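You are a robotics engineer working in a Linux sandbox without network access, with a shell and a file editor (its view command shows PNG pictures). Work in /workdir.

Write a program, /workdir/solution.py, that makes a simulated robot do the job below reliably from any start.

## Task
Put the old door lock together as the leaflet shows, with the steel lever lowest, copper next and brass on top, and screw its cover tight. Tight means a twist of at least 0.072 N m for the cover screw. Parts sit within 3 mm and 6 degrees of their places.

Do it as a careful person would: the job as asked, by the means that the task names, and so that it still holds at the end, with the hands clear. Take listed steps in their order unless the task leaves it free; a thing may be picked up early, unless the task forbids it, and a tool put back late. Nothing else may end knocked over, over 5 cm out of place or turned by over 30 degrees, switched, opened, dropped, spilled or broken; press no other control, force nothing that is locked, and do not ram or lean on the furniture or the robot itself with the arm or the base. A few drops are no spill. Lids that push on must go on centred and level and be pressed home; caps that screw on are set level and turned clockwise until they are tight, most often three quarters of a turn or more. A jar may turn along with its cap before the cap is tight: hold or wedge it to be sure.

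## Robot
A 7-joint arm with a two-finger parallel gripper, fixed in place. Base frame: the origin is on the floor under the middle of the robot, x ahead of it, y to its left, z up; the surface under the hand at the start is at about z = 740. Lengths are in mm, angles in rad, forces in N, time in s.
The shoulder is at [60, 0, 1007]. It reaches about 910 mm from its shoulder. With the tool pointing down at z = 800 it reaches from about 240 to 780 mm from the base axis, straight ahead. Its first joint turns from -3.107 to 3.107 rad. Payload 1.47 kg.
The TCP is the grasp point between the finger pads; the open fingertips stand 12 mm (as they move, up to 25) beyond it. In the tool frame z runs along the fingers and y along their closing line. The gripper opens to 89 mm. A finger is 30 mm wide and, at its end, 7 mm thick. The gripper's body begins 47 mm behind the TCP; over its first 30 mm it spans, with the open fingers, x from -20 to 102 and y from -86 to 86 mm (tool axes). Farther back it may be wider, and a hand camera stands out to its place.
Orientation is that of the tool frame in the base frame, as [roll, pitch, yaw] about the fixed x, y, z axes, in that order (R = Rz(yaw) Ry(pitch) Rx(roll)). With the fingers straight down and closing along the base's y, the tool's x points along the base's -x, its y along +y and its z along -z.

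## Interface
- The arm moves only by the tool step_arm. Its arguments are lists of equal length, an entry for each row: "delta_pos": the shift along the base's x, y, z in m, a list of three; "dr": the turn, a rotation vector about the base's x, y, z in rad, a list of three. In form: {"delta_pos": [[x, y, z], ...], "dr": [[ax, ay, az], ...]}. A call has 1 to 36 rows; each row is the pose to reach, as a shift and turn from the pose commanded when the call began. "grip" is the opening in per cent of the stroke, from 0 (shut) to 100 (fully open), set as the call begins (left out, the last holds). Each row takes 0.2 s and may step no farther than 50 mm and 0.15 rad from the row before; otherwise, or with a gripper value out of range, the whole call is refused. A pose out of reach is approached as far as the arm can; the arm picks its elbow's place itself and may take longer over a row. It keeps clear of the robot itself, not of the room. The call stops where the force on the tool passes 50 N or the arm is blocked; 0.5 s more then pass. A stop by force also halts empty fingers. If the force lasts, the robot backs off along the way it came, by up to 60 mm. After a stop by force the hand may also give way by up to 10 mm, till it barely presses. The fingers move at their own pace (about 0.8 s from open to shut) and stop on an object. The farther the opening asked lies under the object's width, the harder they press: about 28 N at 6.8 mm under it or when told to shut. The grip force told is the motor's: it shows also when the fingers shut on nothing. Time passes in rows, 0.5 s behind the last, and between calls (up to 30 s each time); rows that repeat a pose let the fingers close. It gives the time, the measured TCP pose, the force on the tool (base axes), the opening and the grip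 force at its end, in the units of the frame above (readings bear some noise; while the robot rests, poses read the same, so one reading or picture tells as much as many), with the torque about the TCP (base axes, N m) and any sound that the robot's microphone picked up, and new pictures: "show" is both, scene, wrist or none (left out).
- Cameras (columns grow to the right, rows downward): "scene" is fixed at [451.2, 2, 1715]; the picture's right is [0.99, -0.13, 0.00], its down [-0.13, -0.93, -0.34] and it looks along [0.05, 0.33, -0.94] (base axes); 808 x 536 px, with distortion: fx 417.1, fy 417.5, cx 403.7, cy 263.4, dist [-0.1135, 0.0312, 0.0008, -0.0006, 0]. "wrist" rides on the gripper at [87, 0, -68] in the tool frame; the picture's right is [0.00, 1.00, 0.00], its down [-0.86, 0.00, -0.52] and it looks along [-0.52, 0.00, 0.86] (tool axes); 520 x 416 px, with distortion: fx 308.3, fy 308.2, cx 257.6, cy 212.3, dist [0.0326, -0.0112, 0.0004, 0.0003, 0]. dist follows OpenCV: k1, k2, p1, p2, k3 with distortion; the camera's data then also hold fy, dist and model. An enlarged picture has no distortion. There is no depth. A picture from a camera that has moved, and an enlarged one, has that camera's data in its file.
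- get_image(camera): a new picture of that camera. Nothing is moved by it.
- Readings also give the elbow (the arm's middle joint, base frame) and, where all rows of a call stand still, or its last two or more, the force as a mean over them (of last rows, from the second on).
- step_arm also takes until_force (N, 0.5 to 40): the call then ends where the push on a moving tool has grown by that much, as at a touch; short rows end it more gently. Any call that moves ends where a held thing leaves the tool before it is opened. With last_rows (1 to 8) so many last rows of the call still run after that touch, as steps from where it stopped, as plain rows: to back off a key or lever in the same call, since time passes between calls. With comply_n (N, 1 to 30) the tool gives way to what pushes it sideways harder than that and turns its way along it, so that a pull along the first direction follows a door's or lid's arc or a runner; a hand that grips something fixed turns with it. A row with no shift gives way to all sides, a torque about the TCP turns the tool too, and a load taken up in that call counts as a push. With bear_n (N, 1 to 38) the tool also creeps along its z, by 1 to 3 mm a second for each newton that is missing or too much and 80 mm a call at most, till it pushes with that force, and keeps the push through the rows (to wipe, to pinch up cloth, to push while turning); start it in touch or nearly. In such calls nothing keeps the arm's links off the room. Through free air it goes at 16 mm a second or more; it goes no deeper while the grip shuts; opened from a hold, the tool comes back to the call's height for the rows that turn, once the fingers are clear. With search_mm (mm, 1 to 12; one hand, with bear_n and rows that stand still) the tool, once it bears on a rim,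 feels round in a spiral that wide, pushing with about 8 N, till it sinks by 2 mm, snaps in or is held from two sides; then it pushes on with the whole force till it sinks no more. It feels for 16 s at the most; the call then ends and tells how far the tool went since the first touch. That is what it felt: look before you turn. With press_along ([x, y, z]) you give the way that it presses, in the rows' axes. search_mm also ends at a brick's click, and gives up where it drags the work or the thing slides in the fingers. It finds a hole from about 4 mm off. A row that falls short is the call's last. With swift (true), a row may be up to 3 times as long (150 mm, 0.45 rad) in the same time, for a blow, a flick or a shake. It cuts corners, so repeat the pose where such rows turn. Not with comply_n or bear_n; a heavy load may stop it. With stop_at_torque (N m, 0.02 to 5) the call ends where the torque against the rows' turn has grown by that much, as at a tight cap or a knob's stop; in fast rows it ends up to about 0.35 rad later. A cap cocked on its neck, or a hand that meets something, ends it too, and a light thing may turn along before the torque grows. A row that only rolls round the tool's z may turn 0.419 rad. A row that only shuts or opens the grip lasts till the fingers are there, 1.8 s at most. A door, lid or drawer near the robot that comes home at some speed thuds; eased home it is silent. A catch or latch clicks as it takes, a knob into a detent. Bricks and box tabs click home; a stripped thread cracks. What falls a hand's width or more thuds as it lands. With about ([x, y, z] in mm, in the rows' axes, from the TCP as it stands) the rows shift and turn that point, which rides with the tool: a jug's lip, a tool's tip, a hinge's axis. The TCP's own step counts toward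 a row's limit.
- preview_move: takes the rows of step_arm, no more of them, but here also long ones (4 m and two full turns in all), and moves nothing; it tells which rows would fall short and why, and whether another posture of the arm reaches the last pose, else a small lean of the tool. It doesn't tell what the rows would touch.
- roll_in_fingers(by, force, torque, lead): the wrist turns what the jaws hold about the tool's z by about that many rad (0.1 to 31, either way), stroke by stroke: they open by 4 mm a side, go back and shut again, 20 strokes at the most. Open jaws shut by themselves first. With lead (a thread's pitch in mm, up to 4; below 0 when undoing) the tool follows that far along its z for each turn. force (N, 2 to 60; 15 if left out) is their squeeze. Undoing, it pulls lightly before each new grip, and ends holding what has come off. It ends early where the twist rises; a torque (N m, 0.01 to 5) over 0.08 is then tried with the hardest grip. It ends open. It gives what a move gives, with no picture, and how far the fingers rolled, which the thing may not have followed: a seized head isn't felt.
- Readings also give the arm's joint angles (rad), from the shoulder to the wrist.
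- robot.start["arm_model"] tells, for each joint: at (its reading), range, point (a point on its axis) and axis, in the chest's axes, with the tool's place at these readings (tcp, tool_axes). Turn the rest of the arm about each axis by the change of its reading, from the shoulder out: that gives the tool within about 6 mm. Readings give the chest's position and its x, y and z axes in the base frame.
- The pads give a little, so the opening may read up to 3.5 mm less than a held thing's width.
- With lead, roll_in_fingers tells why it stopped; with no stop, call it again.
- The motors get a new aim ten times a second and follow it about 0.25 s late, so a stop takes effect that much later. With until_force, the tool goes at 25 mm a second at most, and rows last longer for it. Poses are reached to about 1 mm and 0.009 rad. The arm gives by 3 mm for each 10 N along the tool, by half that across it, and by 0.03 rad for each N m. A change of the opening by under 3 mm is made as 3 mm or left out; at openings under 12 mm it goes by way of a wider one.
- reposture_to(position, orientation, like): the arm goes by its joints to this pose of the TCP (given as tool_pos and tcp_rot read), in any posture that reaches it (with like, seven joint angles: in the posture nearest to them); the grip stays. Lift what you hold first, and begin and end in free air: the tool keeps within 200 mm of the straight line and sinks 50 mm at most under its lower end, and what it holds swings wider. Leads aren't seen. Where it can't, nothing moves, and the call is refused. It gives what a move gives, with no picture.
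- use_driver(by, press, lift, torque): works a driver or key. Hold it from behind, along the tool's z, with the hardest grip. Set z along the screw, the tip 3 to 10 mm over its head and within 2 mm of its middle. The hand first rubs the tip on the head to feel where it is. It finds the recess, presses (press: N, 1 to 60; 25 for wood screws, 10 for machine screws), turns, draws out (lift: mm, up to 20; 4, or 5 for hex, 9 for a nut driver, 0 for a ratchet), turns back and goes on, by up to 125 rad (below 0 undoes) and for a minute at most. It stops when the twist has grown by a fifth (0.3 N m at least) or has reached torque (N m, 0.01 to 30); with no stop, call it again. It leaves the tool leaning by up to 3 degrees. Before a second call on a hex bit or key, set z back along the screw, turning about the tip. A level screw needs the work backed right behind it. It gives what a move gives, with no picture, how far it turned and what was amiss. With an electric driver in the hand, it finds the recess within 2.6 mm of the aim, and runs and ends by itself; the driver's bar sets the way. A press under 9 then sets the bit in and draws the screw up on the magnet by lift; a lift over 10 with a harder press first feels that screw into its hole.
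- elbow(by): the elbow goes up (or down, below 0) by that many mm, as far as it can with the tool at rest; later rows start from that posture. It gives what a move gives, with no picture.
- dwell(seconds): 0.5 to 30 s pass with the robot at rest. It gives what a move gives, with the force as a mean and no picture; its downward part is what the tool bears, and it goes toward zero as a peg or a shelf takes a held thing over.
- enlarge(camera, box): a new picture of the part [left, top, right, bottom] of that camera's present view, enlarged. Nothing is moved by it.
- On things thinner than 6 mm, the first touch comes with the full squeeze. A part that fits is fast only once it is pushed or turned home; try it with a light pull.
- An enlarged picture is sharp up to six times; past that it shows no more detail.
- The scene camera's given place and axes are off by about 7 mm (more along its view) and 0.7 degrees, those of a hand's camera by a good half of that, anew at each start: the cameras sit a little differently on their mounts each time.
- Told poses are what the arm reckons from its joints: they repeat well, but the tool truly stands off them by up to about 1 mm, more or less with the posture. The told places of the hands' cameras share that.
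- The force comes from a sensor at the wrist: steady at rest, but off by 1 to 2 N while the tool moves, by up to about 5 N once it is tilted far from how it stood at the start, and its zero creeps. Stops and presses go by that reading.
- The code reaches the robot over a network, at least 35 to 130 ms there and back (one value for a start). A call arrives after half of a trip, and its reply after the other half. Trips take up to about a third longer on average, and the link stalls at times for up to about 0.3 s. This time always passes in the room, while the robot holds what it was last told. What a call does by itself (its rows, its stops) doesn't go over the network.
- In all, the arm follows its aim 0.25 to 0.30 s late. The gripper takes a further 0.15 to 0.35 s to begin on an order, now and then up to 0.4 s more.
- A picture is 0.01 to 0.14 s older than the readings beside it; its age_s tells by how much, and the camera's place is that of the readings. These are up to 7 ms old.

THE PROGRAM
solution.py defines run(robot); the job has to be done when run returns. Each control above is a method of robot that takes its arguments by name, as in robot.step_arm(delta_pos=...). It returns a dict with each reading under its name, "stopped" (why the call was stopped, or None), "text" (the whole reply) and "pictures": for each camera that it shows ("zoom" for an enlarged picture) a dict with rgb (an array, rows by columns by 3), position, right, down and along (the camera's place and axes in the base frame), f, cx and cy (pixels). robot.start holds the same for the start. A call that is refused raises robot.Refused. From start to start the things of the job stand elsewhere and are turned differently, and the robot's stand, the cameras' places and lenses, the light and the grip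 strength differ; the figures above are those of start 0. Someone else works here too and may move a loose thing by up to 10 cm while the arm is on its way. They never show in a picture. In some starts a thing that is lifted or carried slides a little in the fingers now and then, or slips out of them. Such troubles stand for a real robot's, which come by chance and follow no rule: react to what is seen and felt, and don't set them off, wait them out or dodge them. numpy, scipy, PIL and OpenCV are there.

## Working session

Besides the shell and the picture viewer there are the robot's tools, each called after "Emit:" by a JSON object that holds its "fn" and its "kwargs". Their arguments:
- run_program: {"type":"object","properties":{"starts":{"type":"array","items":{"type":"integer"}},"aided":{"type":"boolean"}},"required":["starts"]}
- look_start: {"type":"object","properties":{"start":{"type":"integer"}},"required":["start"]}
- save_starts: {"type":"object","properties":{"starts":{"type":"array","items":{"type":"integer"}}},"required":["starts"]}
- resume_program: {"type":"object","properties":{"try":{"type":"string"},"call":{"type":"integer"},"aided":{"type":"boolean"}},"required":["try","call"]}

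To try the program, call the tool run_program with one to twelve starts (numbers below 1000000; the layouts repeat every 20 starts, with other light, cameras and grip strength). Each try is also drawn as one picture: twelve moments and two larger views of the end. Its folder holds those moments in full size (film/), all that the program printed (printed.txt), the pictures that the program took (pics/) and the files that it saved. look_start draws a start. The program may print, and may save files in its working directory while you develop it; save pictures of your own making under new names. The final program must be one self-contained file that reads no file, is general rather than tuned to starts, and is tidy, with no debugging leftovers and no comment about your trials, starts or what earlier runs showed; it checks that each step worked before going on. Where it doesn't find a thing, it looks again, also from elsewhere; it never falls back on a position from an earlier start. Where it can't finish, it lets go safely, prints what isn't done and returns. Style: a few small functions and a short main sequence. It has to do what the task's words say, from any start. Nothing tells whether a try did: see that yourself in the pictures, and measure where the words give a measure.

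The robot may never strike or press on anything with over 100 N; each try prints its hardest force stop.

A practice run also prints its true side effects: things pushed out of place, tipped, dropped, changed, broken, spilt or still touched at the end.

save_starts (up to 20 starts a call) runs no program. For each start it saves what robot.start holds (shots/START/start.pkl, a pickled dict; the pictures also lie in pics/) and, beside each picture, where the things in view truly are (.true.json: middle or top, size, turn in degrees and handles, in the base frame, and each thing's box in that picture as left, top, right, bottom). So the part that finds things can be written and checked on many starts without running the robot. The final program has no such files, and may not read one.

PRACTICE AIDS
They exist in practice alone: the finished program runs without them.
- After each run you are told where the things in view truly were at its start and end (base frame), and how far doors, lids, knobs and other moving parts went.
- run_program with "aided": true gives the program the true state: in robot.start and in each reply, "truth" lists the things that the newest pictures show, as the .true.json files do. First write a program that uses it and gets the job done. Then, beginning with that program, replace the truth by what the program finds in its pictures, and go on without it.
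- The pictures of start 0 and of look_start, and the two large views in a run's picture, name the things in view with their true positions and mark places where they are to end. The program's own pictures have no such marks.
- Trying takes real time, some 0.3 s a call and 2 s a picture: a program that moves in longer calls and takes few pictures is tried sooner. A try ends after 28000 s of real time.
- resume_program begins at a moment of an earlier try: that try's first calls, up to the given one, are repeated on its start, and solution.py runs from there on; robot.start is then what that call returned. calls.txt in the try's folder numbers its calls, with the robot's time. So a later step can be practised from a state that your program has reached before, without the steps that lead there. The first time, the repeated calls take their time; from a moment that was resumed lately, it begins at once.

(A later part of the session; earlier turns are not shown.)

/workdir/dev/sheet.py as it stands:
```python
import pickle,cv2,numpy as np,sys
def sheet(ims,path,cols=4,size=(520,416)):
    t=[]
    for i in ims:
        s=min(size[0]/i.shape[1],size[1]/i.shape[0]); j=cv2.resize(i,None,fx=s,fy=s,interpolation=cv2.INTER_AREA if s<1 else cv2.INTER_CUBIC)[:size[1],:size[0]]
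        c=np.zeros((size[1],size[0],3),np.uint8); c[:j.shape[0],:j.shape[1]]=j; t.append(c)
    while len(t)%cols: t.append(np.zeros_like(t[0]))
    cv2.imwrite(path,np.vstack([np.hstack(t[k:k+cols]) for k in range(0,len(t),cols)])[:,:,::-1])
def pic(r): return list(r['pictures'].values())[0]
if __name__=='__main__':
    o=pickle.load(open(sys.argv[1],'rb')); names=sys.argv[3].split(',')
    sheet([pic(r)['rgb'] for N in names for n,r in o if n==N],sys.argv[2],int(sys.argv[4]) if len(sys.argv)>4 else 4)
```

```bash
cd /workdir; cat src/d_job.py; cat src/debug.py; cat dev/sub.py
```

```text
# ---------------------------------------------------------------- the things on the bench

LEAN, TILT = (0, 5, 10, 15, 20), (-18, -12, -6, 0, 6, 12, 18)


@dataclass
class Grip:
    tips: tuple            # where on the thing the fingertips go
    heading: float         # the camera's side, in the thing's frame
    width: float           # between the pads
    pitches: tuple = (0,)
    rolls: tuple = (0,)

    @property
    def opening(self):
        return self.width + 9

    def hand(self, pitch, roll):
        """The tool's pose in the thing's frame; a leaning hand stands higher, for its fingers' corners."""
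        lift = np.abs(np.sin(np.radians([pitch, roll]))) @ [15, self.opening / 2 + 7]
        return (hand_pose(self.tips + lift * UP, self.heading) @ pose(0, 0, 0, roll, 0, 0)
                @ pose(0, 0, 0, 0, pitch, 0) @ pose(0, 0, -fingertips(self.width)))


@dataclass(eq=False)
class Thing:
    name: str
    shape: Shape
    grips: list = ()       # the first is the one to work with; a second only serves to fetch it nearer
    base: 'Thing' = None   # what it goes into
    seat: tuple = None     # its place there
    hover: float = 20      # the height over its seat from which it is let down
    slack: float = 2.5     # the height over its seat at which it may be let go
    symmetry: int = 1
    lies: tuple = (0, 0, 0)  # how it lies on the bench
    in_rack: tuple = None
    pose: np.ndarray = None
    home: np.ndarray = None
    blocked: list = field(default_factory=list)

    def points(self):
        return self.shape.at(self.pose)


def lock_parts(case):
    """The parts in the leaflet's order."""
    cover = Thing('cover', COVER, [Grip((0, -4.5, 5), 180, 7)], case, (0, 0, 16.5), hover=13)
    levers = [Thing(f'{name} lever', lever_shape(belly, gate), [Grip((-25, 6 - belly / 2, -1.5), 180, 12 + belly)],
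                    case, (*PIVOT_AT, z), hover=23 - z, slack=2, lies=(0, 0, 14))
              for name, belly, gate, z in (('steel', 13.6, 6.9, 3), ('copper', 14.7, 7.7, 6), ('brass', 16, 8.4, 9))]
    return [
        Thing('hub', HUB, [Grip((0, 2, 5), 90, 22, LEAN)], case, (*HUB_AT, 0), hover=22, symmetry=2),
        Thing('dead bolt', DEAD_BOLT, [Grip((3, 0, -1), 180, 20), Grip((-45, 0, 1), 180, 25.6, TILT, TILT)],
              case, (-20.5, -16, 0), hover=24),
        Thing('latch bolt', LATCH, [Grip((11, 0, 2), 180, 6), Grip((-20, 0, 1), 180, 18, TILT, TILT)],
              case, (-46.5, 30, 0), hover=24, slack=8.5),
        *levers, cover,
        Thing('screw', SCREW, [Grip((0, 0, 15), 150, 8.6)], cover, (*SCREW_AT, -8), hover=18, in_rack=(-77.5, 0, 16)),
        Thing('rose', ROSE, [Grip((0, 6, -1), 90, 46, LEAN)], cover, (*HUB_AT, 3.2), symmetry=12),
        Thing('knob', KNOB, [Grip((0, 0, 50), 90, 50.4)], cover, (*HUB_AT, -13.3), hover=35, symmetry=4,
              in_rack=(67.5, 0, 4)),
        Thing('key', KEY, [Grip((0, 0, 48), 180, 4)], cover, (*KEY_AT, -16), hover=26, in_rack=(-12.5, 0, 4))]


def metal(picture, T):
    """What a lever at T is made of, by its colour."""
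    face = np.mgrid[-36:-8:2, -8:9:2, 3:4].reshape(3, -1).T
    pixels = np.float32(picture.project(apply(inv(picture.camera) @ T, face)))
    red, green, blue = np.median(cv2.remap(picture.rgb, pixels[None], None, cv2.INTER_LINEAR)[0], axis=0) + 1
    return 'steel' if blue > 0.6 * red else 'brass' if green > 0.6 * red else 'copper'


def best(fits):
    return max(fits, key=lambda found: found[1])


# ---------------------------------------------------------------- finding and carrying them

SPOTS = (-210, 130), (-210, -70), (0, -140), (240, -90), (240, 130), (20, 150)  # looked at, about the case


class Bench:
    def __init__(self, robot):
        self.hand, self.table, self.load, self.held = Hand(robot), 740, None, None
        self.case, self.rack, self.leaflet = Thing('case', CASE), Thing('rack', RACK), Thing('leaflet', LEAFLET)
        self.driver = Thing('screwdriver', DRIVER, [Grip((148, 0, -13), 180, 33, (60, 55), (0, 8, -8))],
                            lies=(0, 0, 7.5, 0, -2.7, 0))
        self.parts = lock_parts(self.case)
        self.screw, self.twist = next(part for part in self.parts if part.shape is SCREW), 0
        self.things = [self.case, self.leaflet, self.rack, self.driver, *self.parts]

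    def known(self, but):
        return [thing for thing in self.things if thing.pose is not None and thing is not but]

    def obstacles(self, but):
        return np.concatenate([thing.points() for thing in self.known(but)])

    def sight(self, thing, T, sigma, pictures=None, frame=None):
        """Where a thing expected at T is seen, past the others and the fingers, and how well it fits."""
        pictures = pictures or [self.hand.look(thing.shape.at(T), 3 + 2 * max(sigma[:3]))]
        others = [(other.shape, other.pose) for other in self.known(thing)] + self.hand.fingers()
        return locate(pictures, thing.shape, T, sigma, others, frame)

    def travel(self, goal):
        """Up, across and down, no higher than the hand and its load need to clear all that is known."""
        hand, points = self.hand, self.obstacles(self.load)
        bodies = [(np.eye(4), hand_boxes(hand.width))]
        if self.load:
            bodies.append((self.held, [(self.load.shape.low, self.load.shape.high)]))

        def across(height, pace):
            return [raised(T, max(0, *(height - bottom(T @ body, boxes) for body, boxes in bodies)))
                    for T in [hand.pose] + path(hand.pose, goal, pace)]
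        for height in self.table + np.arange(45, 300, 10):
            if not any(clash(T @ body, boxes, points, 5) for T in across(height, 12) for body, boxes in bodies):
                break
        way = across(height, 30)
        hand.run_along(path(hand.pose, way[0], 15) + way + path(way[-1], goal, 15))

    def find_case(self):
        """Looks down at the bench, first ahead and then to the sides, until the case shows."""
        hand, side = self.hand, bearing(self.hand.pose[:3, 3])
        for swing in 0, 35, -35, 70, -70, 15, -15, 105, -105:
            spot = spin(side + swing) @ pose(560, 0, self.table + FLOOR)
            T = hand.viewpoint(spot[:3, 3], 420)
            if swing == 0:
                hand.read(hand.robot.reposture_to(position=T[:3, 3].tolist(), like=[np.radians(side), -0.3, 0, 2, 0, 1, 0],
                                                  orientation=Rotation.from_matrix(T[:3, :3]).as_euler('xyz').tolist()))
            hand.go(T)
            score, x = guesses(hand.look(), CASE, spot, spot, np.array([80, 100, 0.1, 0.1, 0.1, 1e3]), (), 1)[0][0]
            if score > 0.27:
                T = spot @ pose(*x)
                close = [hand.look(CASE.at(T), 25)]
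                T, fit = best(self.sight(self.case, raised(T, z) @ spin(turn), [4, 4, 3, 0.3, 0.3, 1.5], close)
                              for z in (-8, 0, 8) for turn in (0, 180))
                if fit > 0.45:
                    return T
        raise Trouble('the case was not found')

    def calibrate(self, rough):
        """Finds how the camera sits on the hand, from turns of the wrist over the case and a touch of its floor."""
        hand, views = self.hand, []
        side, over = bearing(rough[:3, 0]), apply(rough, (-10, -10, 80))
        for heading, height in (90, 70), (90, 0), (-10, 0), (190, 0):
            hand.go(hand_pose(over + height * UP, side + heading))
            close = [hand.look(CASE.at(rough), 15)]
            T, _ = best(self.sight(self.case, raised(rough, z), [6, 6, 3, 0.5, 0.5, 1], close) for z in (-8, -4, 0, 4, 8))
            T, fit = self.sight(self.case, T, [1, 1, 1, 0.5, 0.5, 0.5], close)
            if fit > 0.4:
                views.append((close[0].camera, T))
                rough = raised(rough, (T - rough)[2, 3])
        if len(views) < 3:
            raise Trouble('the case could not be measured')
        marks, sigma = CASE.points[::200], np.r_[5, 5, 5, 0.5, 0.5, 0.5, 10, 10, 10, 0.5, 0.5, 2]

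        def misses(x):
            seen = [apply(camera @ pose(*x[:6]) @ inv(camera) @ T, marks) for camera, T in views]
            return np.r_[x / sigma, np.ravel(seen - apply(rough @ pose(*x[6:]), marks))]
        x = least_squares(misses, np.zeros(12)).x
        case = rough @ pose(*x[6:])
        floor = hand_pose(apply(case, (-12, -14, 0)) + fingertips(14) * UP, side + 180)
        hand.grip(14)
        hand.go(raised(floor, 30))
        error = hand.lower(floor, beyond=15)
        hand.rise(40)
        if abs(error) > 12:
            raise Trouble('the floor of the case was not felt where it was seen')
        hand.mount = inv(hand.told_camera) @ pose(0, 0, -error) @ hand.told_camera @ pose(*x[:6])
        self.table = case[2, 3] + error - FLOOR
        self.case.pose = pose(*case[:2, 3], self.table + FLOOR) @ spin(bearing(case[:3, 0]))

    def look_over(self, place, distance):
        """A picture from straight over a place about the case, and that place's frame on the bench."""
        spot = self.case.pose @ pose(*place, -FLOOR)
        self.travel(self.hand.viewpoint(spot[:3, 3], distance))
        self.hand.grip(STROKE)
        return self.hand.look(), spot

    def find_leaflet(self):
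        """The leaflet leans behind the case, where the hand has to keep clear of it."""
        for distance in 420, 500:
            picture, spot = self.look_over((0, 170), distance)
            T, fit = self.sight(self.leaflet, spot @ pose(0, 35), [70, 25, 0.1, 0, 0, 7], [picture], spot @ pose(0, 35))
            if fit > 0.3:
                self.leaflet.pose = T
                break

    def candidates(self, thing, picture, spot):
        """The poses near a spot, clear of other things, that a closer look bears out for the thing."""
        shape, lying = thing.shape, pose(*-thing.shape.middle[:2]) @ pose(*thing.lies)
        for score, x in guesses(picture, shape, spot, spot @ lying, np.array([75, 60, 0.1, 0.1, 0.1, 1e3]), (), 4)[0]:
            place = spot @ pose(*x)
            middle = apply(place @ lying, [shape.middle])
            taken = any(clash(other.pose, [(other.shape.low, other.shape.high)], middle, 0) for other in self.known(thing))
            if score > 0.28 and not taken:
                close = [self.hand.look(shape.at(place @ lying), 15)]
                T, fit = best(self.sight(thing, place @ spin(turn) @ lying, [2.5, 2.5, 1, 0.5, 0.5, 3], close)
                              for turn in (0, 180))
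                if 'lever' not in thing.name or thing.name.startswith(metal(close[0], T)):
                    yield T, fit

    def survey(self, wanted, first=()):
        """Looks over the bench about the case until the wanted things are clearly seen."""
        fits = {self.rack if thing.in_rack else thing: 0.45 for thing in wanted}
        for thing in *wanted, *fits:
            thing.pose = None
        for place in *first, *SPOTS:
            missing = sorted((thing for thing in fits if fits[thing] < 0.6), key=lambda thing: -thing.shape.radius)
            if missing:
                picture, spot = self.look_over(place, 300)
            for thing in missing:
                for T, fit in self.candidates(thing, picture, spot):
                    if fit > fits[thing]:
                        thing.pose, fits[thing] = T, fit
                    if fit > 0.6:
                        break
        if self.rack.pose is not None:
            outward = self.rack.pose[:3, 0] @ (self.rack.pose - self.case.pose)[:3, 3] > 0
            for thing in wanted:
                if thing.in_rack:
                    thing.pose = self.rack.pose @ spin(0 if outward else 180) @ pose(*thing.in_rack)

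    def plan(self, thing):
        """The plainest grip that the arm reaches, clear of other things and unlike those that were blocked."""
        points, options = self.obstacles(thing), []
        points = points[(norm(points - thing.pose[:3, 3], axis=1) < 300) & (points[:, 2] > self.table + 3)]
        for (rank, grip), turn in product(enumerate(thing.grips), np.arange(thing.symmetry) * 360 / thing.symmetry):
            for pitch, roll in product(grip.pitches, grip.rolls):
                T, boxes = thing.pose @ spin(turn) @ grip.hand(pitch, roll), hand_boxes(grip.opening)
                if self.hand.reaches(T):
                    cost = 100 * rank + abs(pitch - grip.pitches[0] * (rank == 0)) + abs(roll) + abs(wrist_roll(T)) / 30
                    cost += 200 * np.log1p(clash(T, boxes, points, 1)) + 10 * np.log1p(clash(T, boxes, points, 6))
                    cost += sum(150 for B in thing.blocked if norm((B - T)[:3, 3]) + norm(turn_of(inv(B) @ T)) < 15)
                    options.append((cost, turn, grip, grip.hand(pitch, roll)))
        if not options:
            raise Trouble('it is out of reach')
        _, turn, grip, G = min(options, key=lambda option: option[0])
        thing.pose = thing.pose @ spin(turn)
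        return grip, G

    def pick(self, thing):
        """Takes the thing up and returns the grip that holds it."""
        hand = self.hand
        if thing.pose is None:
            self.survey([thing])
            if thing.pose is None:
                raise Trouble('it was not found')
        grip, G = self.plan(thing)
        closing = (thing.pose @ G)[:3, 1]
        up, clear = unit(UP - closing * closing[2]), thing.shape.high[2] - grip.tips[2]
        hand.grip(grip.opening)
        self.travel(pose(*up * (clear + 30)) @ thing.pose @ G)
        for doubt in 3, 1:
            tip = doubt * ('lever' in thing.name)
            T, fit = self.sight(thing, thing.pose, [doubt, doubt, 0.5 + tip / 3, tip, tip + 0.2, doubt])
            if fit < 0.4:
                self.survey([thing], [apply(inv(self.case.pose) @ thing.pose, thing.shape.middle)[:2]])
                raise Trouble('it was no longer where it had been seen')
            thing.pose = T
            hand.go(pose(*up * (clear + 6)) @ T @ G, pace=10)
        if hand.lower(T @ G, up=up) > 3.5:
            thing.blocked.append(T @ G)
            raise Trouble('something was in the way of the fingers')
        hand.grip(0)
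        self.held = inv(hand.pose) @ T
        if abs(hand.width - grip.width) > 3:
            raise Trouble('the fingers did not shut on it')
        self.load, thing.home = thing, T if thing.home is None else thing.home
        hand.rise(40)
        self.measure()
        return grip

    def measure(self, *more):
        """Measures how the load sits in the fingers, in a new picture and any more; returns the new one."""
        hand, thing = self.hand, self.load
        frame, T = hand.pose @ pose(0, 0, fingertips(hand.width) - 3), hand.pose @ self.held
        pictures = [hand.look(thing.shape.at(T), 10), *more]
        steady = [1, 0.8, 0.5, 0.7, 1.2, 1.2]
        slid, _ = self.sight(thing, T, [4, 1, 4, 1, 6, 2], pictures, frame)
        slid, fit = self.sight(thing, slid, steady, pictures, frame)
        thing.pose, fit = best([self.sight(thing, T, steady, pictures, frame), (slid, fit - 0.1)])
        if fit < 0.3 or hand.width < 1.5:
            raise Trouble('it is not in the fingers')
        self.held = inv(hand.pose) @ thing.pose
        return pictures[0]

    def aim(self, base):
        """Measures the load and what it goes into from one place, so that the camera's errors cancel."""
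        picture = self.hand.look(base.points(), 12)
        T, fit = self.sight(base, base.pose, [0.7, 0.7, 0.4, 0.1, 0.1, 0.3], [picture, self.measure(picture)])
        return T if fit > 0.35 else base.pose

    def put(self, base, seat):
        """Lets the load down into its seat on the base, feeling for the way in where it is stopped, and lets go."""
        hand, thing = self.hand, self.load
        self.travel(raised(base.pose @ seat, thing.hover) @ inv(self.held))
        for _ in range(3):
            place = self.aim(base) @ seat
            goal = place @ inv(self.held)
            hand.settle(raised(goal, thing.hover - 3))
            if hand.lower(goal, beyond=3) > thing.slack:
                hand.follow([hand.pose] * 10, bear_n=5, search_mm=2)
            if (hand.pose - goal)[2, 3] < thing.slack:
                self.let_go()
                return place
            hand.go(raised(goal, thing.hover), pace=8)
        raise Trouble('it does not go in')

    def let_go(self):
        """Opens the fingers a little and draws them up."""
        if self.load:
            self.load.pose, self.load = self.hand.pose @ self.held, None
        self.hand.grip(self.hand.width + 5)
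        self.hand.rise(35)

    def check(self, thing, place, shift=2.5, turn=5):
        """Makes sure that the thing is seen in its place, if need be from elsewhere."""
        for doubt in 1, 3:
            T, fit = self.sight(thing, place, doubt * np.array([1, 1, 1, 1, 1, 2]))
            thing.pose = T if fit > 0.35 else thing.pose
            off = norm(apply(T, thing.shape.middle) - apply(place, thing.shape.middle))
            if fit > 0.35 and off < shift and norm(turn_of(inv(place) @ T)) < turn:
                return
            self.travel(self.hand.viewpoint(apply(place, thing.shape.middle), 220))
        raise Trouble('it is not seen in its place')

    def free_strip(self, thing):
        """A pose behind the case at which the thing can be gripped from straight above."""
        points, room = self.obstacles(thing), [(thing.shape.low, thing.shape.high + 50 * UP)]
        return min((self.case.pose @ pose(x, 110, -FLOOR) for x in sorted(range(-60, 140, 20), key=abs)),
                   key=lambda T: clash(T, room, points, 16))

    def put_back(self):
        """Lays the load where it came from."""
        thing = self.load
        base = self.rack if thing.in_rack else self.case
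        self.put(base, inv(base.pose) @ thing.home)

    def recover(self):
        """After a mishap: lays back what the hand still holds, and draws it clear."""
        hand = self.hand
        if self.load and hand.width > 1.5:
            try:
                return self.put_back()
            except Trouble:
                hand.lower(raised(hand.pose, self.table + 20 - hand.pose[2, 3]))
        self.let_go()

    def take(self, thing):
        """Takes the thing in its working grip; one that lies too far for that is first fetched nearer."""
        if self.pick(thing) is not thing.grips[0]:
            thing.home = self.free_strip(thing)
            self.put_back()
            if self.pick(thing) is not thing.grips[0]:
                raise Trouble('there is no room for the fingers')

    def persist(self, step, thing):
        """Does a step, and after a mishap does it anew."""
        for _ in range(6):
            try:
                return step(self, thing)
            except Trouble as trouble:
                print(f'Mishap with the {thing.name}: {trouble}')
                self.recover()
        raise Trouble(f'the {thing.name} could not be handled')


# ---------------------------------------------------------------- the job

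SEATED, PITCH = -12.3, 0.8  # the screw's tip under the cover once its head is down, and its thread
TIGHT = 0.17                # N m; well over the 0.072 asked, for the wrist's sensor is noisy


def fit(bench, part):
    bench.take(part)
    bench.check(part, bench.put(part.base, pose(*part.seat)))


def run_down(bench, screw):
    """Turns the screw in with the fingers, in short strokes that keep clear of the cover's rib."""
    hand, cover, stroke = bench.hand, screw.base, 68
    goal = cover.pose @ hand_pose((*SCREW_AT, 3.2 + fingertips(18)), 150 + stroke / 2)
    hand.grip(18)
    bench.travel(raised(goal, 20))
    screw.pose, _ = bench.sight(screw, screw.pose, [0.5, 0.5, 2, 0, 0, 0])
    goal[:2, 3] = screw.pose[:2, 3]
    hand.settle(raised(goal, 12))
    touch = hand.lower(goal, beyond=3)
    if touch > 3:
        raise Trouble('the fingers do not get down beside it')
    hand.settle(raised(goal, touch + 1.2))
    for _ in range(round(((screw.pose - cover.pose)[2, 3] - SEATED + 0.7) / PITCH * 360 / stroke)):
        hand.grip(0)
        hand.turn(stroke)
        hand.grip(13)
        hand.turn(-stroke)
    hand.rise(20)
    bench.check(screw, cover.pose @ pose(*SCREW_AT, SEATED), shift=1.5, turn=180)


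def sweep(bench, screw):
    """Sets the screwdriver on the screw and turns it as far as the arm can; returns the twist that it held."""
    hand, heading = bench.hand, bearing(screw.pose[:3, 3]) + 152

    def over(T):
        return pose(*apply(T, (0, 0, 20))) @ spin(heading - 180) @ pose(0, 0, 0, 0, -90, 0) @ inv(bench.held)

    def twist(angle):
        hand.turn(angle, bear_n=8, press_along=(-UP).tolist(), about=(hand.pose[:3, :3] @ bench.held[:3, 3]).tolist())
        return hand.reply['moment'][2] - zero
    bench.travel(raised(over(screw.pose), 16))
    for height in 8, 5:
        goal = over(bench.aim(screw))
        hand.settle(raised(goal, height))
    zero, held = hand.reply['moment'][2], 0
    hand.lower(goal, beyond=5)
    for _ in range(17):
        if held < TIGHT and twist(6) > TIGHT:
            held = (twist(0) + twist(0)) / 2
    hand.rise(12)
    hand.go(raised(goal, 12))
    return held


def tighten(bench, driver):
    """Tightens the screw with the screwdriver and lays that back."""
    bench.take(driver)
    for _ in range(8):
        if bench.twist < TIGHT:
            bench.twist = sweep(bench, bench.screw)
    if bench.twist < TIGHT:
        raise Trouble('the screw does not get tight')
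    bench.put_back()
    bench.check(driver, driver.home, shift=25, turn=180)


def run(robot):
    bench = Bench(robot)
    todo = list(bench.parts)
    try:
        bench.calibrate(bench.find_case())
        bench.find_leaflet()
        bench.survey([bench.driver, *bench.parts])
        for part in bench.parts:
            bench.persist(fit, part)
            if part is bench.screw:
                bench.persist(run_down, part)
                bench.persist(tighten, bench.driver)
            todo.remove(part)
        print(f'The lock is put together; its screw held {bench.twist:.2f} N m.')
    except (Trouble, robot.Refused) as trouble:
        print(f'Not done: {", ".join(part.name for part in todo)}; {trouble}')
        bench.recover()
    bench.hand.rise(120)


# ================================================================ development only
import pickle, time, traceback
np.set_printoptions(precision=2, suppress=True, linewidth=200)
_locate, _run, LOG, _B = locate, run, [], []
SHAPES = {'CASE': CASE, 'COVER': COVER, 'HUB': HUB, 'DEAD_BOLT': DEAD_BOLT, 'LATCH': LATCH, 'SCREW': SCREW, 'ROSE': ROSE, 'KEY': KEY, 'KNOB': KNOB, 'RACK': RACK, 'DRIVER': DRIVER, 'FINGER': FINGER, 'LEAFLET': LEAFLET}
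def _name(shape):
    for k, v in SHAPES.items():
        if v is shape: return k
    return 'LEVER%d' % round(-shape.low[1] - 1) if abs(shape.high[2] - 4) < .1 else 'X'
def _cf(T):
    c = _B[0].case.pose
    return T if c is None else inv(c) @ T
def locate(pictures, shape, T, sigma, others=(), frame=None):
    t = time.process_time()
    R, fit = _locate(pictures, shape, T, sigma, others, frame)
    n = len(LOG)
    LOG.append(dict(pictures=[(p.data, p.mount) for p in pictures], shape=_name(shape), T=T, sigma=sigma, others=[(_name(s), P) for s, P in others], frame=frame, R=R, fit=fit))
    print(f'      [{n}] {_name(shape)} fit {fit:.2f} at {apply(_cf(R), shape.middle).round()} moved {apply(_cf(R), shape.middle) - apply(_cf(T), shape.middle)} {turn_of(inv(T) @ R)} {time.process_time() - t:.1f}s')
    return R, fit
_init = Picture.__init__
def _picture(self, data, mount):
    _init(self, data, mount)
    self.data, self.mount = dict(data, rgb=cv2.imencode('.jpg', data['rgb'], [cv2.IMWRITE_JPEG_QUALITY, 97, cv2.IMWRITE_JPEG_SAMPLING_FACTOR, cv2.IMWRITE_JPEG_SAMPLING_FACTOR_444])[1]), mount
Picture.__init__ = _picture
def _wrap(owner, name, before=None, after=None):
    f = getattr(owner, name) if owner else globals()[name]
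    def g(*a, **k):
        if before: before(*a, **k)
        r = f(*a, **k)
        if after: after(r, *a, **k)
        return r
    setattr(owner, name, g) if owner else globals().__setitem__(name, g)
_N = [0]
def _st(h): r = h.reply; return f"t {r['time']} F {r['force']} M {r['moment']} w {r['width']}"
_wrap(Bench, '__init__', before=lambda s, r: _B.append(s))
_wrap(Hand, 'read', after=lambda r, h, reply: (not r and 'as much as was asked' not in reply['stopped'] and print('   STOP', reply['stopped'][:150], _st(h)), [print('   SOUND', l) for l in reply.get('text', '').split('\n') if l.startswith(('sound', 'heard'))]))
_wrap(Hand, 'lower', after=lambda r, h, goal, **k: print(f'   lowered {r:.2f}', apply(inv(goal), h.pose[:3, 3])[:2], _st(h)))
_wrap(Hand, 'turn', after=lambda r, h, a, **k: k and print(f'   turn {a} tip', apply(inv(_B[0].parts[7].pose) @ h.pose, _B[0].held[:3, 3]), _st(h), h.reply['joint angles']))
_wrap(Bench, 'calibrate', after=lambda r, b, rough: print('calibrated', b.case.pose[:3, 3], round(bearing(b.case.pose[:3, 0]), 2), b.hand.mount[:3, 3], turn_of(b.hand.mount)))
_wrap(Bench, 'look_over', before=lambda b, p, d: print('  over', np.round(p), d))
_wrap(Bench, 'survey', after=lambda r, b, w, *a: [print('  found', t.name, None if t.pose is None else (apply(t.pose, t.shape.middle).round(), round(bearing(t.pose[:3, 0])))) for t in w])
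_wrap(Bench, 'plan', after=lambda r, b, t: print('   plan', r[0].tips, 'lean', lean_of(r[1]), 'roll', round(wrist_roll(t.pose @ r[1])), 'clash', [int(clash(t.pose @ r[1], hand_boxes(r[0].opening), b.obstacles(t), m)) for m in (1, 6)]))
_wrap(Bench, 'pick', before=lambda b, t: print('== pick', t.name, b.hand.reply['time']))
_wrap(Bench, 'put', before=lambda b, base, seat: print('== put', b.load.name, b.hand.reply['time']))
_wrap(Bench, 'check', before=lambda b, t, *a, **k: print('   check'))
_wrap(Bench, 'measure', before=lambda b, *a: _N.__setitem__(0, b.held), after=lambda r, b, *a: print('   held', apply(b.held, b.load.shape.middle) - apply(_N[0], b.load.shape.middle), turn_of(b.held @ inv(_N[0])), _st(b.hand)))
_wrap(None, 'run_down', before=lambda b, s: print('== run down', b.hand.reply['time']))
_wrap(None, 'sweep', before=lambda b, s: print('== sweep', b.hand.reply['time']))
_wrap(None, 'guesses', after=lambda r, p, shape, frame, T, sigma, o, c: sigma[5] > 500 and print('    guess', _name(shape), [(round(float(s), 2), *map(int, x[:2])) for s, x in r[0]]))
def _colour(r, picture, T):
    face = np.mgrid[-36:-8:2, -8:9:2, 3:4].reshape(3, -1).T
    c = np.median(cv2.remap(picture.rgb, np.float32(picture.project(apply(inv(picture.camera) @ T, face)))[None], None, cv2.INTER_LINEAR)[0], axis=0) + 1
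    print('    colour', r, c, c[1:] / c[0])
_wrap(None, 'metal', after=_colour)
def run(robot):
    try:
        _run(robot)
    except Exception:
        print(traceback.format_exc())
    finally:
        pickle.dump(LOG, open('log.pkl', 'wb'))
def sub(p,*pairs):
    s=open('/workdir/src/'+p+'.py').read()
    for a,b in pairs:
        assert s.count(a)==1,(a,s.count(a))
        s=s.replace(a,b)
    open('/workdir/src/'+p+'.py','w').write(s)
```

```bash
cd /workdir; ls runs runs/*015* | head -60; for d in runs/015*/; do echo $d; done; cat dev/show.py dev/raw.py
```

```text
runs:
002_start0
003_start0
004_start0
005_start0
006_start0
007_start0
008_start0
009_start0
010_start0
011_start0
012_start0
013_start0
014_start0
014_start4
015_start1
015_start10
015_start11
015_start12
015_start13
015_start2
015_start3
015_start5
015_start6
015_start7
015_start8
015_start9
016_start5
017_start5

runs/015_start1:
calls.txt
film
film.png
log.pkl
pics
printed.txt
solution.py

runs/015_start10:
calls.txt
film
film.png
log.pkl
pics
printed.txt
solution.py

runs/015_start11:
calls.txt
film
film.png
log.pkl
pics
printed.txt
solution.py

runs/015_start12:
calls.txt
film
runs/015_start1/
runs/015_start10/
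runs/015_start11/
runs/015_start12/
runs/015_start13/
runs/015_start2/
runs/015_start3/
runs/015_start5/
runs/015_start6/
runs/015_start7/
runs/015_start8/
runs/015_start9/
"""show.py RUN n,n,n [cols] : overlays of logged fits"""
import sys,pickle,glob
sys.path.insert(0,'/workdir/dev')
exec(''.join(open(f'/workdir/src/{f}.py').read() for f in ('a_shapes','b_vision')))
from sheet import sheet
np.set_printoptions(precision=2,suppress=True,linewidth=200)
LEVER14,LEVER15,LEVER16=lever_shape(13.6,6.9),lever_shape(14.7,7.7),lever_shape(16,8.4)
def log(run): return pickle.load(open(sorted(glob.glob(f"/workdir/runs/{run}/log.pkl") or glob.glob(f"/workdir/runs/{run}*/log.pkl"))[0],"rb"))
def pics(e): return [Picture(dict(d,rgb=cv2.imdecode(d['rgb'],1)),m) for d,m in e['pictures']]
def others(e): return [(globals()[n],P) for n,P in e['others'] if n in globals()]
def draw(pic,shape,T,oth=(),label=''):
    gain=min(3,230/np.percentile(pic.rgb,99))
    im=cv2.resize(np.clip(pic.rgb*gain,0,255).astype(np.uint8),None,fx=2,fy=2,interpolation=cv2.INTER_CUBIC)
    i=pic.outline(shape,T,oth); C=inv(pic.camera)@T
    if len(i):
        w=nearest_edges(pic,shape,i,C,.25)[2]
        for u,k in zip(pic.project(apply(C,shape.points[i])),w): cv2.circle(im,(int(round((u[0]*2+.5)*4)),int(round((u[1]*2+.5)*4))),7,(0,255,0) if k>.3 else (255,0,255),-1,cv2.LINE_AA,2)
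    cv2.putText(im,label,(8,34),0,1.1,(255,255,0),2)
    return im
if __name__=='__main__':
    L=log(sys.argv[1]); ims=[]
    for n in eval('['+sys.argv[2]+']'):
        e=L[n]
        for p in pics(e): ims.append(draw(p,globals()[e['shape']],e['R'],others(e),f"{n} {e['shape']} {e['fit']:.2f}"))
    cols=int(sys.argv[3]) if len(sys.argv)>3 else 3; w=min(1040,2000//cols)
    sheet(ims,'/workdir/pics/a.png',cols,(w,w*4//5))
"""raw.py RUN k,k,k cols : the k-th pictures that the program took"""
import sys,glob,cv2,numpy as np
sys.path.insert(0,'/workdir/dev')
from sheet import sheet
F=sorted(glob.glob(glob.glob(f'/workdir/runs/{sys.argv[1]}*')[0]+'/pics/*.png'),key=lambda f:int(f.split('/')[-1].split('_')[0]))
ims=[]
for k in eval('['+sys.argv[2]+']'):
    im=cv2.imread(F[k])[:,:,::-1]; im=np.ascontiguousarray(np.clip(im*min(3,240/np.percentile(im,99)),0,255).astype(np.uint8)); cv2.putText(im,str(k),(5,20),0,.6,(255,255,0),1); ims.append(im)
cols=int(sys.argv[3]); w=min(1040,2000//cols)
sheet(ims,'/workdir/pics/a.png',cols,(w,w*4//5))
print(len(F))
```

View /workdir/start0/pics/000_scene.png

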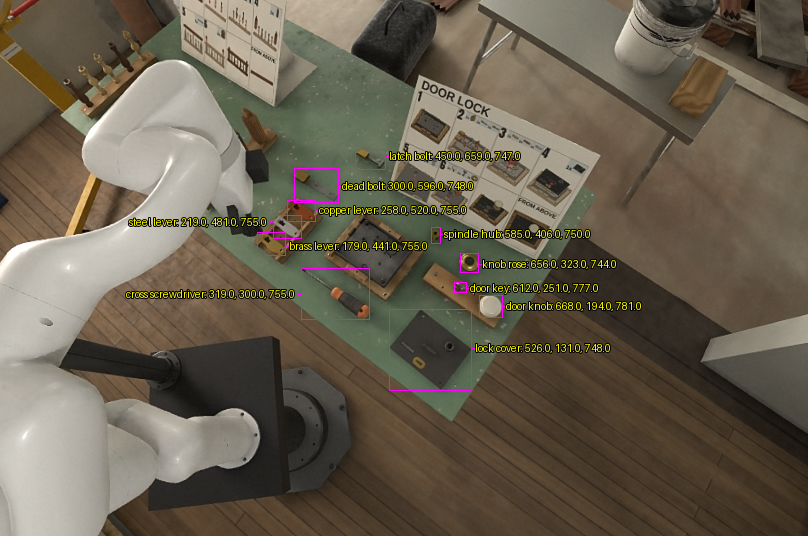

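```bash
cd /workdir; for s in 1 2 3 5 6 7 8 9 10 11 12 13; do echo "#### $s"; grep -n -E 'Mishap|STOP|SOUND|Not done|put together' runs/015_start$s/printed.txt | cut -c1-220; done
```

```text
#### 1
317:   STOP stopped in row 3: the held thing left the tool; the commanded pose is now the measured one t 762.9 F [0.6, -0.3, 0.7] M [0.0, 0.09, 0.0] w 0.0
318:Mishap with the screw: stopped in row 3: the held thing left the tool; the commanded pose is now the measured one
322:   STOP stopped in row 3: the held thing left the tool; the commanded pose is now the measured one t 784.3 F [0.5, -0.3, 0.9] M [0.02, 0.06, -0.01] w 0.0
323:Mishap with the screw: stopped in row 3: the held thing left the tool; the commanded pose is now the measured one
327:   STOP stopped in row 3: the held thing left the tool; the commanded pose is now the measured one t 828.0 F [0.7, -0.7, 0.8] M [0.07, 0.11, 0.0] w 0.0
328:Mishap with the screw: stopped in row 3: the held thing left the tool; the commanded pose is now the measured one
431:The lock is put together; its screw held 0.26 N m.
#### 2
256:   STOP stopped in row 6: the held thing left the tool; the commanded pose is now the measured one t 405.4 F [0.3, 0.4, 0.5] M [-0.06, 0.03, -0.01] w 0.0
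260:Mishap with the brass lever: it is not in the fingers
270:Mishap with the brass lever: it was no longer where it had been seen
328:   STOP stopped in row 3: the held thing left the tool; the commanded pose is now the measured one t 815.2 F [0.5, 0.3, 2.0] M [-0.05, 0.04, -0.01] w 0.0
329:Mishap with the screw: stopped in row 3: the held thing left the tool; the commanded pose is now the measured one
333:   STOP stopped in row 5: the held thing left the tool; the commanded pose is now the measured one t 867.4 F [0.3, 0.4, 1.5] M [-0.06, 0.04, -0.02] w 0.0
334:Mishap with the screw: stopped in row 5: the held thing left the tool; the commanded pose is now the measured one
338:   STOP stopped in row 4: the held thing left the tool; the commanded pose is now the measured one t 895.1 F [0.7, 0.4, 2.0] M [-0.04, 0.03, -0.01] w 0.0
339:Mishap with the screw: stopped in row 4: the held thing left the tool; the commanded pose is now the measured one
343:   STOP stopped in row 5: the held thing left the tool; the commanded pose is now the measured one t 961.7 F [0.6, 0.5, 1.6] M [-0.09, 0.06, -0.02] w 0.0
344:Mishap with the screw: stopped in row 5: the held thing left the tool; the commanded pose is now the measured one
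348:   STOP stopped in row 6: the held thing left the tool; the commanded pose is now the measured one t 989.1 F [0.4, 0.5, 1.7] M [-0.09, 0.05, -0.03] w 0.0
349:Mishap with the screw: stopped in row 6: the held thing left the tool; the commanded pose is now the measured one
350:   STOP stopped in row 3: the held thing left the tool; the commanded pose is now the measured one t 991.4 F [0.6, 0.4, 0.7] M [-0.08, 0.08, -0.02] w 4.0
354:   STOP stopped in row 2: the held thing left the tool; the commanded pose is now the measured one t 1014.4 F [0.2, 0.1, 3.8] M [-0.06, 0.05, -0.01] w 0.0
355:Mishap with the screw: stopped in row 2: the held thing left the tool; the commanded pose is now the measured one
356:   STOP stopped in row 3: the held thing left the tool; the commanded pose is now the measured one t 1016.6 F [0.5, 0.4, 0.8] M [-0.07, 0.05, -0.03] w 4.0
357:Not done: screw, rose, knob, key; the screw could not be handled
#### 3
195:Mishap with the dead bolt: it was not found
212:Mishap with the dead bolt: it was not found
229:Mishap with the dead bolt: it was not found
246:Mishap with the dead bolt: it was not found
261:Mishap with the dead bolt: it was not found
419:   STOP stopped in row 10: it sank and bears again, or is held from two sides; the commanded pose is now the measured one t 701.9 F [0.3, 0.6, 1.5] M [0.03, -0.08, 0.03] w 8.7
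425:   STOP stopped in row 6: the held thing left the tool; the commanded pose is now the measured one t 997.1 F [0.1, -0.1, 1.4] M [0.06, -0.01, 0.01] w 0.0
426:Mishap with the screw: stopped in row 6: the held thing left the tool; the commanded pose is now the measured one
430:   STOP stopped in row 8: the held thing left the tool; the commanded pose is now the measured one t 1026.0 F [-0.3, -0.1, 1.7] M [0.02, -0.04, 0.0] w 0.0
431:Mishap with the screw: stopped in row 8: the held thing left the tool; the commanded pose is now the measured one
435:   STOP stopped in row 4: the held thing left the tool; the commanded pose is now the measured one t 1062.8 F [-0.2, -0.5, 1.8] M [0.06, -0.01, 0.0] w 0.0
436:Mishap with the screw: stopped in row 4: the held thing left the tool; the commanded pose is now the measured one
440:   STOP stopped in row 3: the held thing left the tool; the commanded pose is now the measured one t 1138.3 F [0.0, -0.5, 1.8] M [0.04, 0.01, 0.01] w 0.0
441:Mishap with the screw: stopped in row 3: the held thing left the tool; the commanded pose is now the measured one
445:   STOP stopped in row 4: the held thing left the tool; the commanded pose is now the measured one t 1165.3 F [0.0, -0.1, 1.7] M [0.01, -0.01, 0.0] w 0.0
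446:Mishap with the screw: stopped in row 4: the held thing left the tool; the commanded pose is now the measured one
450:   STOP stopped in row 3: the held thing left the tool; the commanded pose is now the measured one t 1192.9 F [0.1, -0.2, 1.7] M [0.07, -0.01, 0.01] w 0.0
451:Mishap with the screw: stopped in row 3: the held thing left the tool; the commanded pose is now the measured one
452:Not done: screw, rose, knob, key; the screw could not be handled
#### 5
307:   STOP stopped in row 2: the arm was blocked (arm near the robot's body); the commanded pose is now the measured one t 777.3 F [0.3, 0.1, 0.8] M [-0.08, 0.09, -0.04] w 33.6
308:Mishap with the screwdriver: stopped in row 2: the arm was blocked (arm near the robot's body); the commanded pose is now the measured one
338:   STOP stopped in row 2: the arm was blocked (arm near the robot's body); the commanded pose is now the measured one t 850.9 F [1.0, -0.4, 1.6] M [0.02, 0.16, 0.02] w 33.6
339:Mishap with the screwdriver: stopped in row 2: the arm was blocked (arm near the robot's body); the commanded pose is now the measured one
370:   STOP stopped in row 2: the arm was blocked (arm near the robot's body); the commanded pose is now the measured one t 926.5 F [1.1, -0.7, 2.3] M [-0.02, 0.21, 0.0] w 33.2
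371:Mishap with the screwdriver: stopped in row 2: the arm was blocked (arm near the robot's body); the commanded pose is now the measured one
401:   STOP stopped in row 2: the arm was blocked (arm near the robot's body); the commanded pose is now the measured one t 999.7 F [1.0, 0.0, 1.5] M [-0.06, 0.17, 0.0] w 33.6
402:Mishap with the screwdriver: stopped in row 2: the arm was blocked (arm near the robot's body); the commanded pose is now the measured one
432:   STOP stopped in row 2: the arm was blocked (arm near the robot's body); the commanded pose is now the measured one t 1072.5 F [1.4, 0.4, 0.0] M [-0.1, 0.19, -0.04] w 33.6
433:Mishap with the screwdriver: stopped in row 2: the arm was blocked (arm near the robot's body); the commanded pose is now the measured one
463:   STOP stopped in row 2: the arm was blocked (arm near the robot's body); the commanded pose is now the measured one t 1143.3 F [0.8, 0.0, 2.6] M [-0.15, 0.15, -0.05] w 33.6
464:Mishap with the screwdriver: stopped in row 2: the arm was blocked (arm near the robot's body); the commanded pose is now the measured one
472:Not done: screw, rose, knob, key; the screwdriver could not be handled
#### 6
275:   STOP stopped in row 10: it sank and bears again, or is held from two sides; the commanded pose is now the measured one t 454.5 F [0.1, 0.0, 0.7] M [0.08, -0.09, -0.02] w 9.0
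281:   STOP stopped in row 5: the held thing left the tool; the commanded pose is now the measured one t 750.2 F [-0.6, -1.0, 1.2] M [0.13, -0.09, -0.03] w 0.0
282:Mishap with the screw: stopped in row 5: the held thing left the tool; the commanded pose is now the measured one
283:   STOP stopped in row 3: the held thing left the tool; the commanded pose is now the measured one t 752.3 F [-0.8, -0.9, 0.3] M [0.13, -0.12, -0.03] w 3.9
287:   STOP stopped in row 6: the held thing left the tool; the commanded pose is now the measured one t 783.7 F [-0.1, -0.8, 1.2] M [0.14, -0.06, -0.04] w 0.0
288:Mishap with the screw: stopped in row 6: the held thing left the tool; the commanded pose is now the measured one
289:   STOP stopped in row 3: the held thing left the tool; the commanded pose is now the measured one t 785.8 F [-0.4, -1.0, 0.4] M [0.13, -0.05, -0.04] w 3.9
293:   STOP stopped in row 6: the held thing left the tool; the commanded pose is now the measured one t 841.3 F [0.0, -1.2, 1.3] M [0.17, -0.01, -0.03] w 0.0
294:Mishap with the screw: stopped in row 6: the held thing left the tool; the commanded pose is now the measured one
298:   STOP stopped in row 3: the held thing left the tool; the commanded pose is now the measured one t 876.0 F [0.0, -0.6, 0.9] M [0.13, -0.05, -0.04] w 0.0
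299:Mishap with the screw: stopped in row 3: the held thing left the tool; the commanded pose is now the measured one
300:   STOP stopped in row 3: the held thing left the tool; the commanded pose is now the measured one t 878.1 F [-0.3, -0.9, 0.0] M [0.12, -0.04, -0.04] w 3.9
304:   STOP stopped in row 3: the held thing left the tool; the commanded pose is now the measured one t 900.0 F [-0.1, -0.9, 3.0] M [0.07, -0.07, -0.03] w 0.0
305:Mishap with the screw: stopped in row 3: the held thing left the tool; the commanded pose is now the measured one
309:   STOP stopped in row 4: the held thing left the tool; the commanded pose is now the measured one t 933.6 F [-0.3, -0.7, 1.1] M [0.09, -0.01, -0.04] w 0.0
310:Mishap with the screw: stopped in row 4: the held thing left the tool; the commanded pose is now the measured one
311:Not done: screw, rose, knob, key; the screw could not be handled
#### 7
321:   STOP stopped in row 2: the arm was blocked (arm near the robot's body); the commanded pose is now the measured one t 870.7 F [0.6, -0.3, 0.0] M [0.02, 0.06, -0.01] w 33.6
322:Mishap with the screwdriver: stopped in row 2: the arm was blocked (arm near the robot's body); the commanded pose is now the measured one
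352:   STOP stopped in row 2: the arm was blocked (arm near the robot's body); the commanded pose is now the measured one t 945.2 F [0.6, -0.9, 1.0] M [0.0, 0.13, -0.01] w 33.2
353:Mishap with the screwdriver: stopped in row 2: the arm was blocked (arm near the robot's body); the commanded pose is now the measured one
383:   STOP stopped in row 2: the arm was blocked (arm near the robot's body); the commanded pose is now the measured one t 1019.3 F [0.3, -0.7, 1.2] M [0.03, -0.06, 0.0] w 33.6
384:Mishap with the screwdriver: stopped in row 2: the arm was blocked (arm near the robot's body); the commanded pose is now the measured one
413:   STOP stopped in row 2: the arm was blocked (arm near the robot's body); the commanded pose is now the measured one t 1092.4 F [0.2, -0.6, 0.0] M [0.04, 0.03, 0.01] w 33.2
414:Mishap with the screwdriver: stopped in row 2: the arm was blocked (arm near the robot's body); the commanded pose is now the measured one
445:   STOP stopped in row 1: the arm was blocked (arm near the robot's body); the commanded pose is now the measured one t 1166.5 F [0.5, -0.3, 0.6] M [0.06, -0.06, 0.06] w 33.6
446:Mishap with the screwdriver: stopped in row 1: the arm was blocked (arm near the robot's body); the commanded pose is now the measured one
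475:   STOP stopped in row 2: the arm was blocked (arm near the robot's body); the commanded pose is now the measured one t 1241.0 F [0.4, -0.6, -0.4] M [0.03, 0.1, 0.03] w 33.6
476:Mishap with the screwdriver: stopped in row 2: the arm was blocked (arm near the robot's body); the commanded pose is now the measured one
484:Not done: screw, rose, knob, key; the screwdriver could not be handled
#### 8
301:   STOP stopped in row 10: it sank and bears again, or is held from two sides; the commanded pose is now the measured one t 507.7 F [0.3, 0.5, 0.8] M [-0.06, -0.05, -0.01] w 8.8
474:The lock is put together; its screw held 0.21 N m.
#### 9
229:   STOP stopped in row 8: the held thing left the tool; the commanded pose is now the measured one t 314.4 F [0.1, 0.0, -0.3] M [-0.01, 0.03, 0.01] w 0.0
233:Mishap with the latch bolt: it is not in the fingers
242:Mishap with the latch bolt: it was no longer where it had been seen
331:   STOP stopped in row 10: it sank and bears again, or is held from two sides; the commanded pose is now the measured one t 530.3 F [1.1, 1.3, -3.2] M [-0.15, 0.02, -0.06] w 8.2
350:   STOP stopped in row 10: it sank and bears again, or is held from two sides; the commanded pose is now the measured one t 567.4 F [0.5, 0.4, -0.1] M [0.05, -0.02, 0.01] w 8.8
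356:   STOP stopped in row 3: the held thing left the tool; the commanded pose is now the measured one t 874.4 F [-0.3, -0.3, 0.2] M [-0.01, 0.03, 0.01] w 0.0
357:Mishap with the screw: stopped in row 3: the held thing left the tool; the commanded pose is now the measured one
361:   STOP stopped in row 3: the held thing left the tool; the commanded pose is now the measured one t 898.2 F [0.0, -0.9, -0.1] M [0.05, 0.05, 0.0] w 0.0
362:Mishap with the screw: stopped in row 3: the held thing left the tool; the commanded pose is now the measured one
378:   STOP stopped in row 8: the held thing left the tool; the commanded pose is now the measured one t 1010.3 F [0.5, 0.2, -0.8] M [0.02, 0.12, 0.05] w 0.0
379:Mishap with the screwdriver: stopped in row 8: the held thing left the tool; the commanded pose is now the measured one
388:Mishap with the screwdriver: it was no longer where it had been seen
490:The lock is put together; its screw held 0.22 N m.
#### 10
217:Mishap with the latch bolt: it was no longer where it had been seen
268:   STOP stopped in row 10: it sank and bears again, or is held from two sides; the commanded pose is now the measured one t 380.9 F [-1.0, 0.2, 0.2] M [-0.03, -0.04, -0.01] w 25.7
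341:   STOP stopped in row 10: it sank and bears again, or is held from two sides; the commanded pose is now the measured one t 524.6 F [0.3, -0.1, 0.4] M [-0.02, -0.07, 0.0] w 9.0
347:   STOP stopped in row 4: the held thing left the tool; the commanded pose is now the measured one t 823.6 F [-0.4, 0.5, 0.9] M [-0.08, -0.08, 0.01] w 0.0
348:Mishap with the screw: stopped in row 4: the held thing left the tool; the commanded pose is now the measured one
349:   STOP stopped in row 3: the held thing left the tool; the commanded pose is now the measured one t 824.5 F [-0.1, 0.4, 1.0] M [-0.04, -0.09, 0.01] w 3.9
353:   STOP stopped in row 3: the held thing left the tool; the commanded pose is now the measured one t 849.3 F [-0.3, 0.2, 0.6] M [0.0, -0.03, 0.01] w 0.0
354:Mishap with the screw: stopped in row 3: the held thing left the tool; the commanded pose is now the measured one
355:   STOP stopped in row 3: the held thing left the tool; the commanded pose is now the measured one t 850.5 F [-0.7, -0.1, 0.5] M [-0.01, -0.02, 0.01] w 3.9
359:   STOP stopped in row 3: the held thing left the tool; the commanded pose is now the measured one t 874.7 F [-0.1, -0.1, 2.5] M [-0.04, -0.04, 0.02] w 0.0
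360:Mishap with the screw: stopped in row 3: the held thing left the tool; the commanded pose is now the measured one
364:   STOP stopped in row 3: the force on the tool passed its limit at 50 N (the readings are from after the stop); the commanded pose is now the measured one t 896.7 F [-0.7, 0.3, 0.8] M [-0.08, -0.03, 0.02] w 0.0
365:Mishap with the screw: stopped in row 3: the force on the tool passed its limit at 50 N (the readings are from after the stop); the commanded pose is now the measured one
369:   STOP stopped in row 9: the held thing left the tool; the commanded pose is now the measured one t 940.0 F [0.0, 0.3, 0.5] M [-0.01, 0.0, 0.01] w 0.0
370:Mishap with the screw: stopped in row 9: the held thing left the tool; the commanded pose is now the measured one
398:   STOP stopped in row 2: the arm was blocked (arm near the robot's body); the commanded pose is now the measured one t 1079.3 F [-0.9, -0.6, 1.0] M [-0.08, 0.01, 0.01] w 33.5
399:Mishap with the screwdriver: stopped in row 2: the arm was blocked (arm near the robot's body); the commanded pose is now the measured one
430:   STOP stopped in row 2: the arm was blocked (arm near the robot's body); the commanded pose is now the measured one t 1152.8 F [-0.9, -0.1, -0.5] M [0.02, -0.08, 0.03] w 33.5
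431:Mishap with the screwdriver: stopped in row 2: the arm was blocked (arm near the robot's body); the commanded pose is now the measured one
461:   STOP stopped in row 2: the arm was blocked (arm near the robot's body); the commanded pose is now the measured one t 1226.2 F [-0.9, -0.1, 1.4] M [-0.03, 0.0, 0.01] w 33.5
462:Mishap with the screwdriver: stopped in row 2: the arm was blocked (arm near the robot's body); the commanded pose is now the measured one
475:   STOP stopped in row 5: the held thing left the tool; the commanded pose is now the measured one t 1269.4 F [0.6, 0.9, -2.6] M [0.23, 0.25, 0.14] w 0.0
479:Mishap with the screwdriver: it is not in the fingers
488:Mishap with the screwdriver: it was no longer where it had been seen
587:The lock is put together; its screw held 0.25 N m.
#### 11
164:Mishap with the hub: it was no longer where it had been seen
307:   STOP stopped in row 10: it sank and bears again, or is held from two sides; the commanded pose is now the measured one t 482.1 F [0.6, 0.6, 1.4] M [0.0, -0.03, 0.01] w 8.8
337:   STOP stopped in row 1: the arm was blocked (arm near the robot's body); the commanded pose is now the measured one t 809.3 F [0.1, 0.2, 0.0] M [-0.02, 0.02, 0.01] w 33.3
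338:Mishap with the screwdriver: stopped in row 1: the arm was blocked (arm near the robot's body); the commanded pose is now the measured one
368:   STOP stopped in row 2: the arm was blocked (arm near the robot's body); the commanded pose is now the measured one t 883.6 F [0.5, -0.5, 0.3] M [-0.03, 0.04, 0.05] w 33.6
369:Mishap with the screwdriver: stopped in row 2: the arm was blocked (arm near the robot's body); the commanded pose is now the measured one
400:   STOP stopped in row 1: the arm was blocked (arm near the robot's body); the commanded pose is now the measured one t 958.0 F [0.6, -0.6, 0.7] M [-0.01, 0.08, 0.04] w 33.6
401:Mishap with the screwdriver: stopped in row 1: the arm was blocked (arm near the robot's body); the commanded pose is now the measured one
431:   STOP stopped in row 1: the arm was blocked (arm near the robot's body); the commanded pose is now the measured one t 1030.0 F [0.9, -0.8, 1.0] M [0.07, 0.12, 0.07] w 33.6
432:Mishap with the screwdriver: stopped in row 1: the arm was blocked (arm near the robot's body); the commanded pose is now the measured one
463:   STOP stopped in row 1: the arm was blocked (arm near the robot's body); the commanded pose is now the measured one t 1103.0 F [1.0, -0.5, 0.6] M [0.03, 0.02, 0.07] w 33.6
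464:Mishap with the screwdriver: stopped in row 1: the arm was blocked (arm near the robot's body); the commanded pose is now the measured one
494:   STOP stopped in row 2: the arm was blocked (arm near the robot's body); the commanded pose is now the measured one t 1174.6 F [0.9, -0.5, -0.6] M [0.06, 0.12, 0.07] w 33.6
495:Mishap with the screwdriver: stopped in row 2: the arm was blocked (arm near the robot's body); the commanded pose is now the measured one
503:Not done: screw, rose, knob, key; the screwdriver could not be handled
#### 12
307:   STOP stopped in row 3: the held thing left the tool; the commanded pose is now the measured one t 782.3 F [-0.6, 1.2, 0.3] M [-0.05, -0.09, -0.02] w 0.0
308:Mishap with the screw: stopped in row 3: the held thing left the tool; the commanded pose is now the measured one
309:   STOP stopped in row 3: the held thing left the tool; the commanded pose is now the measured one t 784.4 F [-0.6, 0.5, -0.5] M [-0.08, -0.07, -0.01] w 0.0
313:   STOP stopped in row 4: the held thing left the tool; the commanded pose is now the measured one t 816.9 F [-0.6, 0.3, 0.3] M [-0.12, -0.04, -0.01] w 0.0
314:Mishap with the screw: stopped in row 4: the held thing left the tool; the commanded pose is now the measured one
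318:   STOP stopped in row 3: the held thing left the tool; the commanded pose is now the measured one t 851.1 F [-0.6, 0.6, 2.5] M [0.0, -0.09, 0.0] w 0.0
319:Mishap with the screw: stopped in row 3: the held thing left the tool; the commanded pose is now the measured one
323:   STOP stopped in row 6: the held thing left the tool; the commanded pose is now the measured one t 889.2 F [-0.2, 1.2, 0.6] M [-0.11, -0.1, -0.01] w 0.0
324:Mishap with the screw: stopped in row 6: the held thing left the tool; the commanded pose is now the measured one
328:   STOP stopped in row 6: the held thing left the tool; the commanded pose is now the measured one t 916.3 F [-0.7, 1.0, 0.8] M [-0.09, -0.1, -0.01] w 0.0
329:Mishap with the screw: stopped in row 6: the held thing left the tool; the commanded pose is now the measured one
330:   STOP stopped in row 3: the held thing left the tool; the commanded pose is now the measured one t 917.4 F [-0.2, 0.4, 0.6] M [-0.08, -0.09, 0.0] w 4.1
388:   STOP stopped in row 12: the held thing left the tool; the commanded pose is now the measured one t 1132.7 F [-0.8, 0.1, -0.1] M [-0.05, -0.1, -0.02] w 20.0
389:Mishap with the rose: stopped in row 12: the held thing left the tool; the commanded pose is now the measured one
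413:Mishap with the rose: it was no longer where it had been seen
468:The lock is put together; its screw held 0.26 N m.
#### 13
230:   STOP stopped in row 7: the held thing left the tool; the commanded pose is now the measured one t 364.1 F [0.7, -0.7, -0.9] M [0.11, 0.11, 0.01] w 0.0
234:Mishap with the brass lever: it is not in the fingers
244:Mishap with the brass lever: it was no longer where it had been seen
314:   STOP stopped in row 5: the held thing left the tool; the commanded pose is now the measured one t 811.5 F [1.2, -1.2, 0.9] M [0.04, 0.06, 0.05] w 0.0
315:Mishap with the screwdriver: stopped in row 5: the held thing left the tool; the commanded pose is now the measured one
358:Mishap with the screwdriver: it was no longer where it had been seen
364:Mishap with the screwdriver: the fingers did not shut on it
487:The lock is put together; its screw held 0.19 N m.
```

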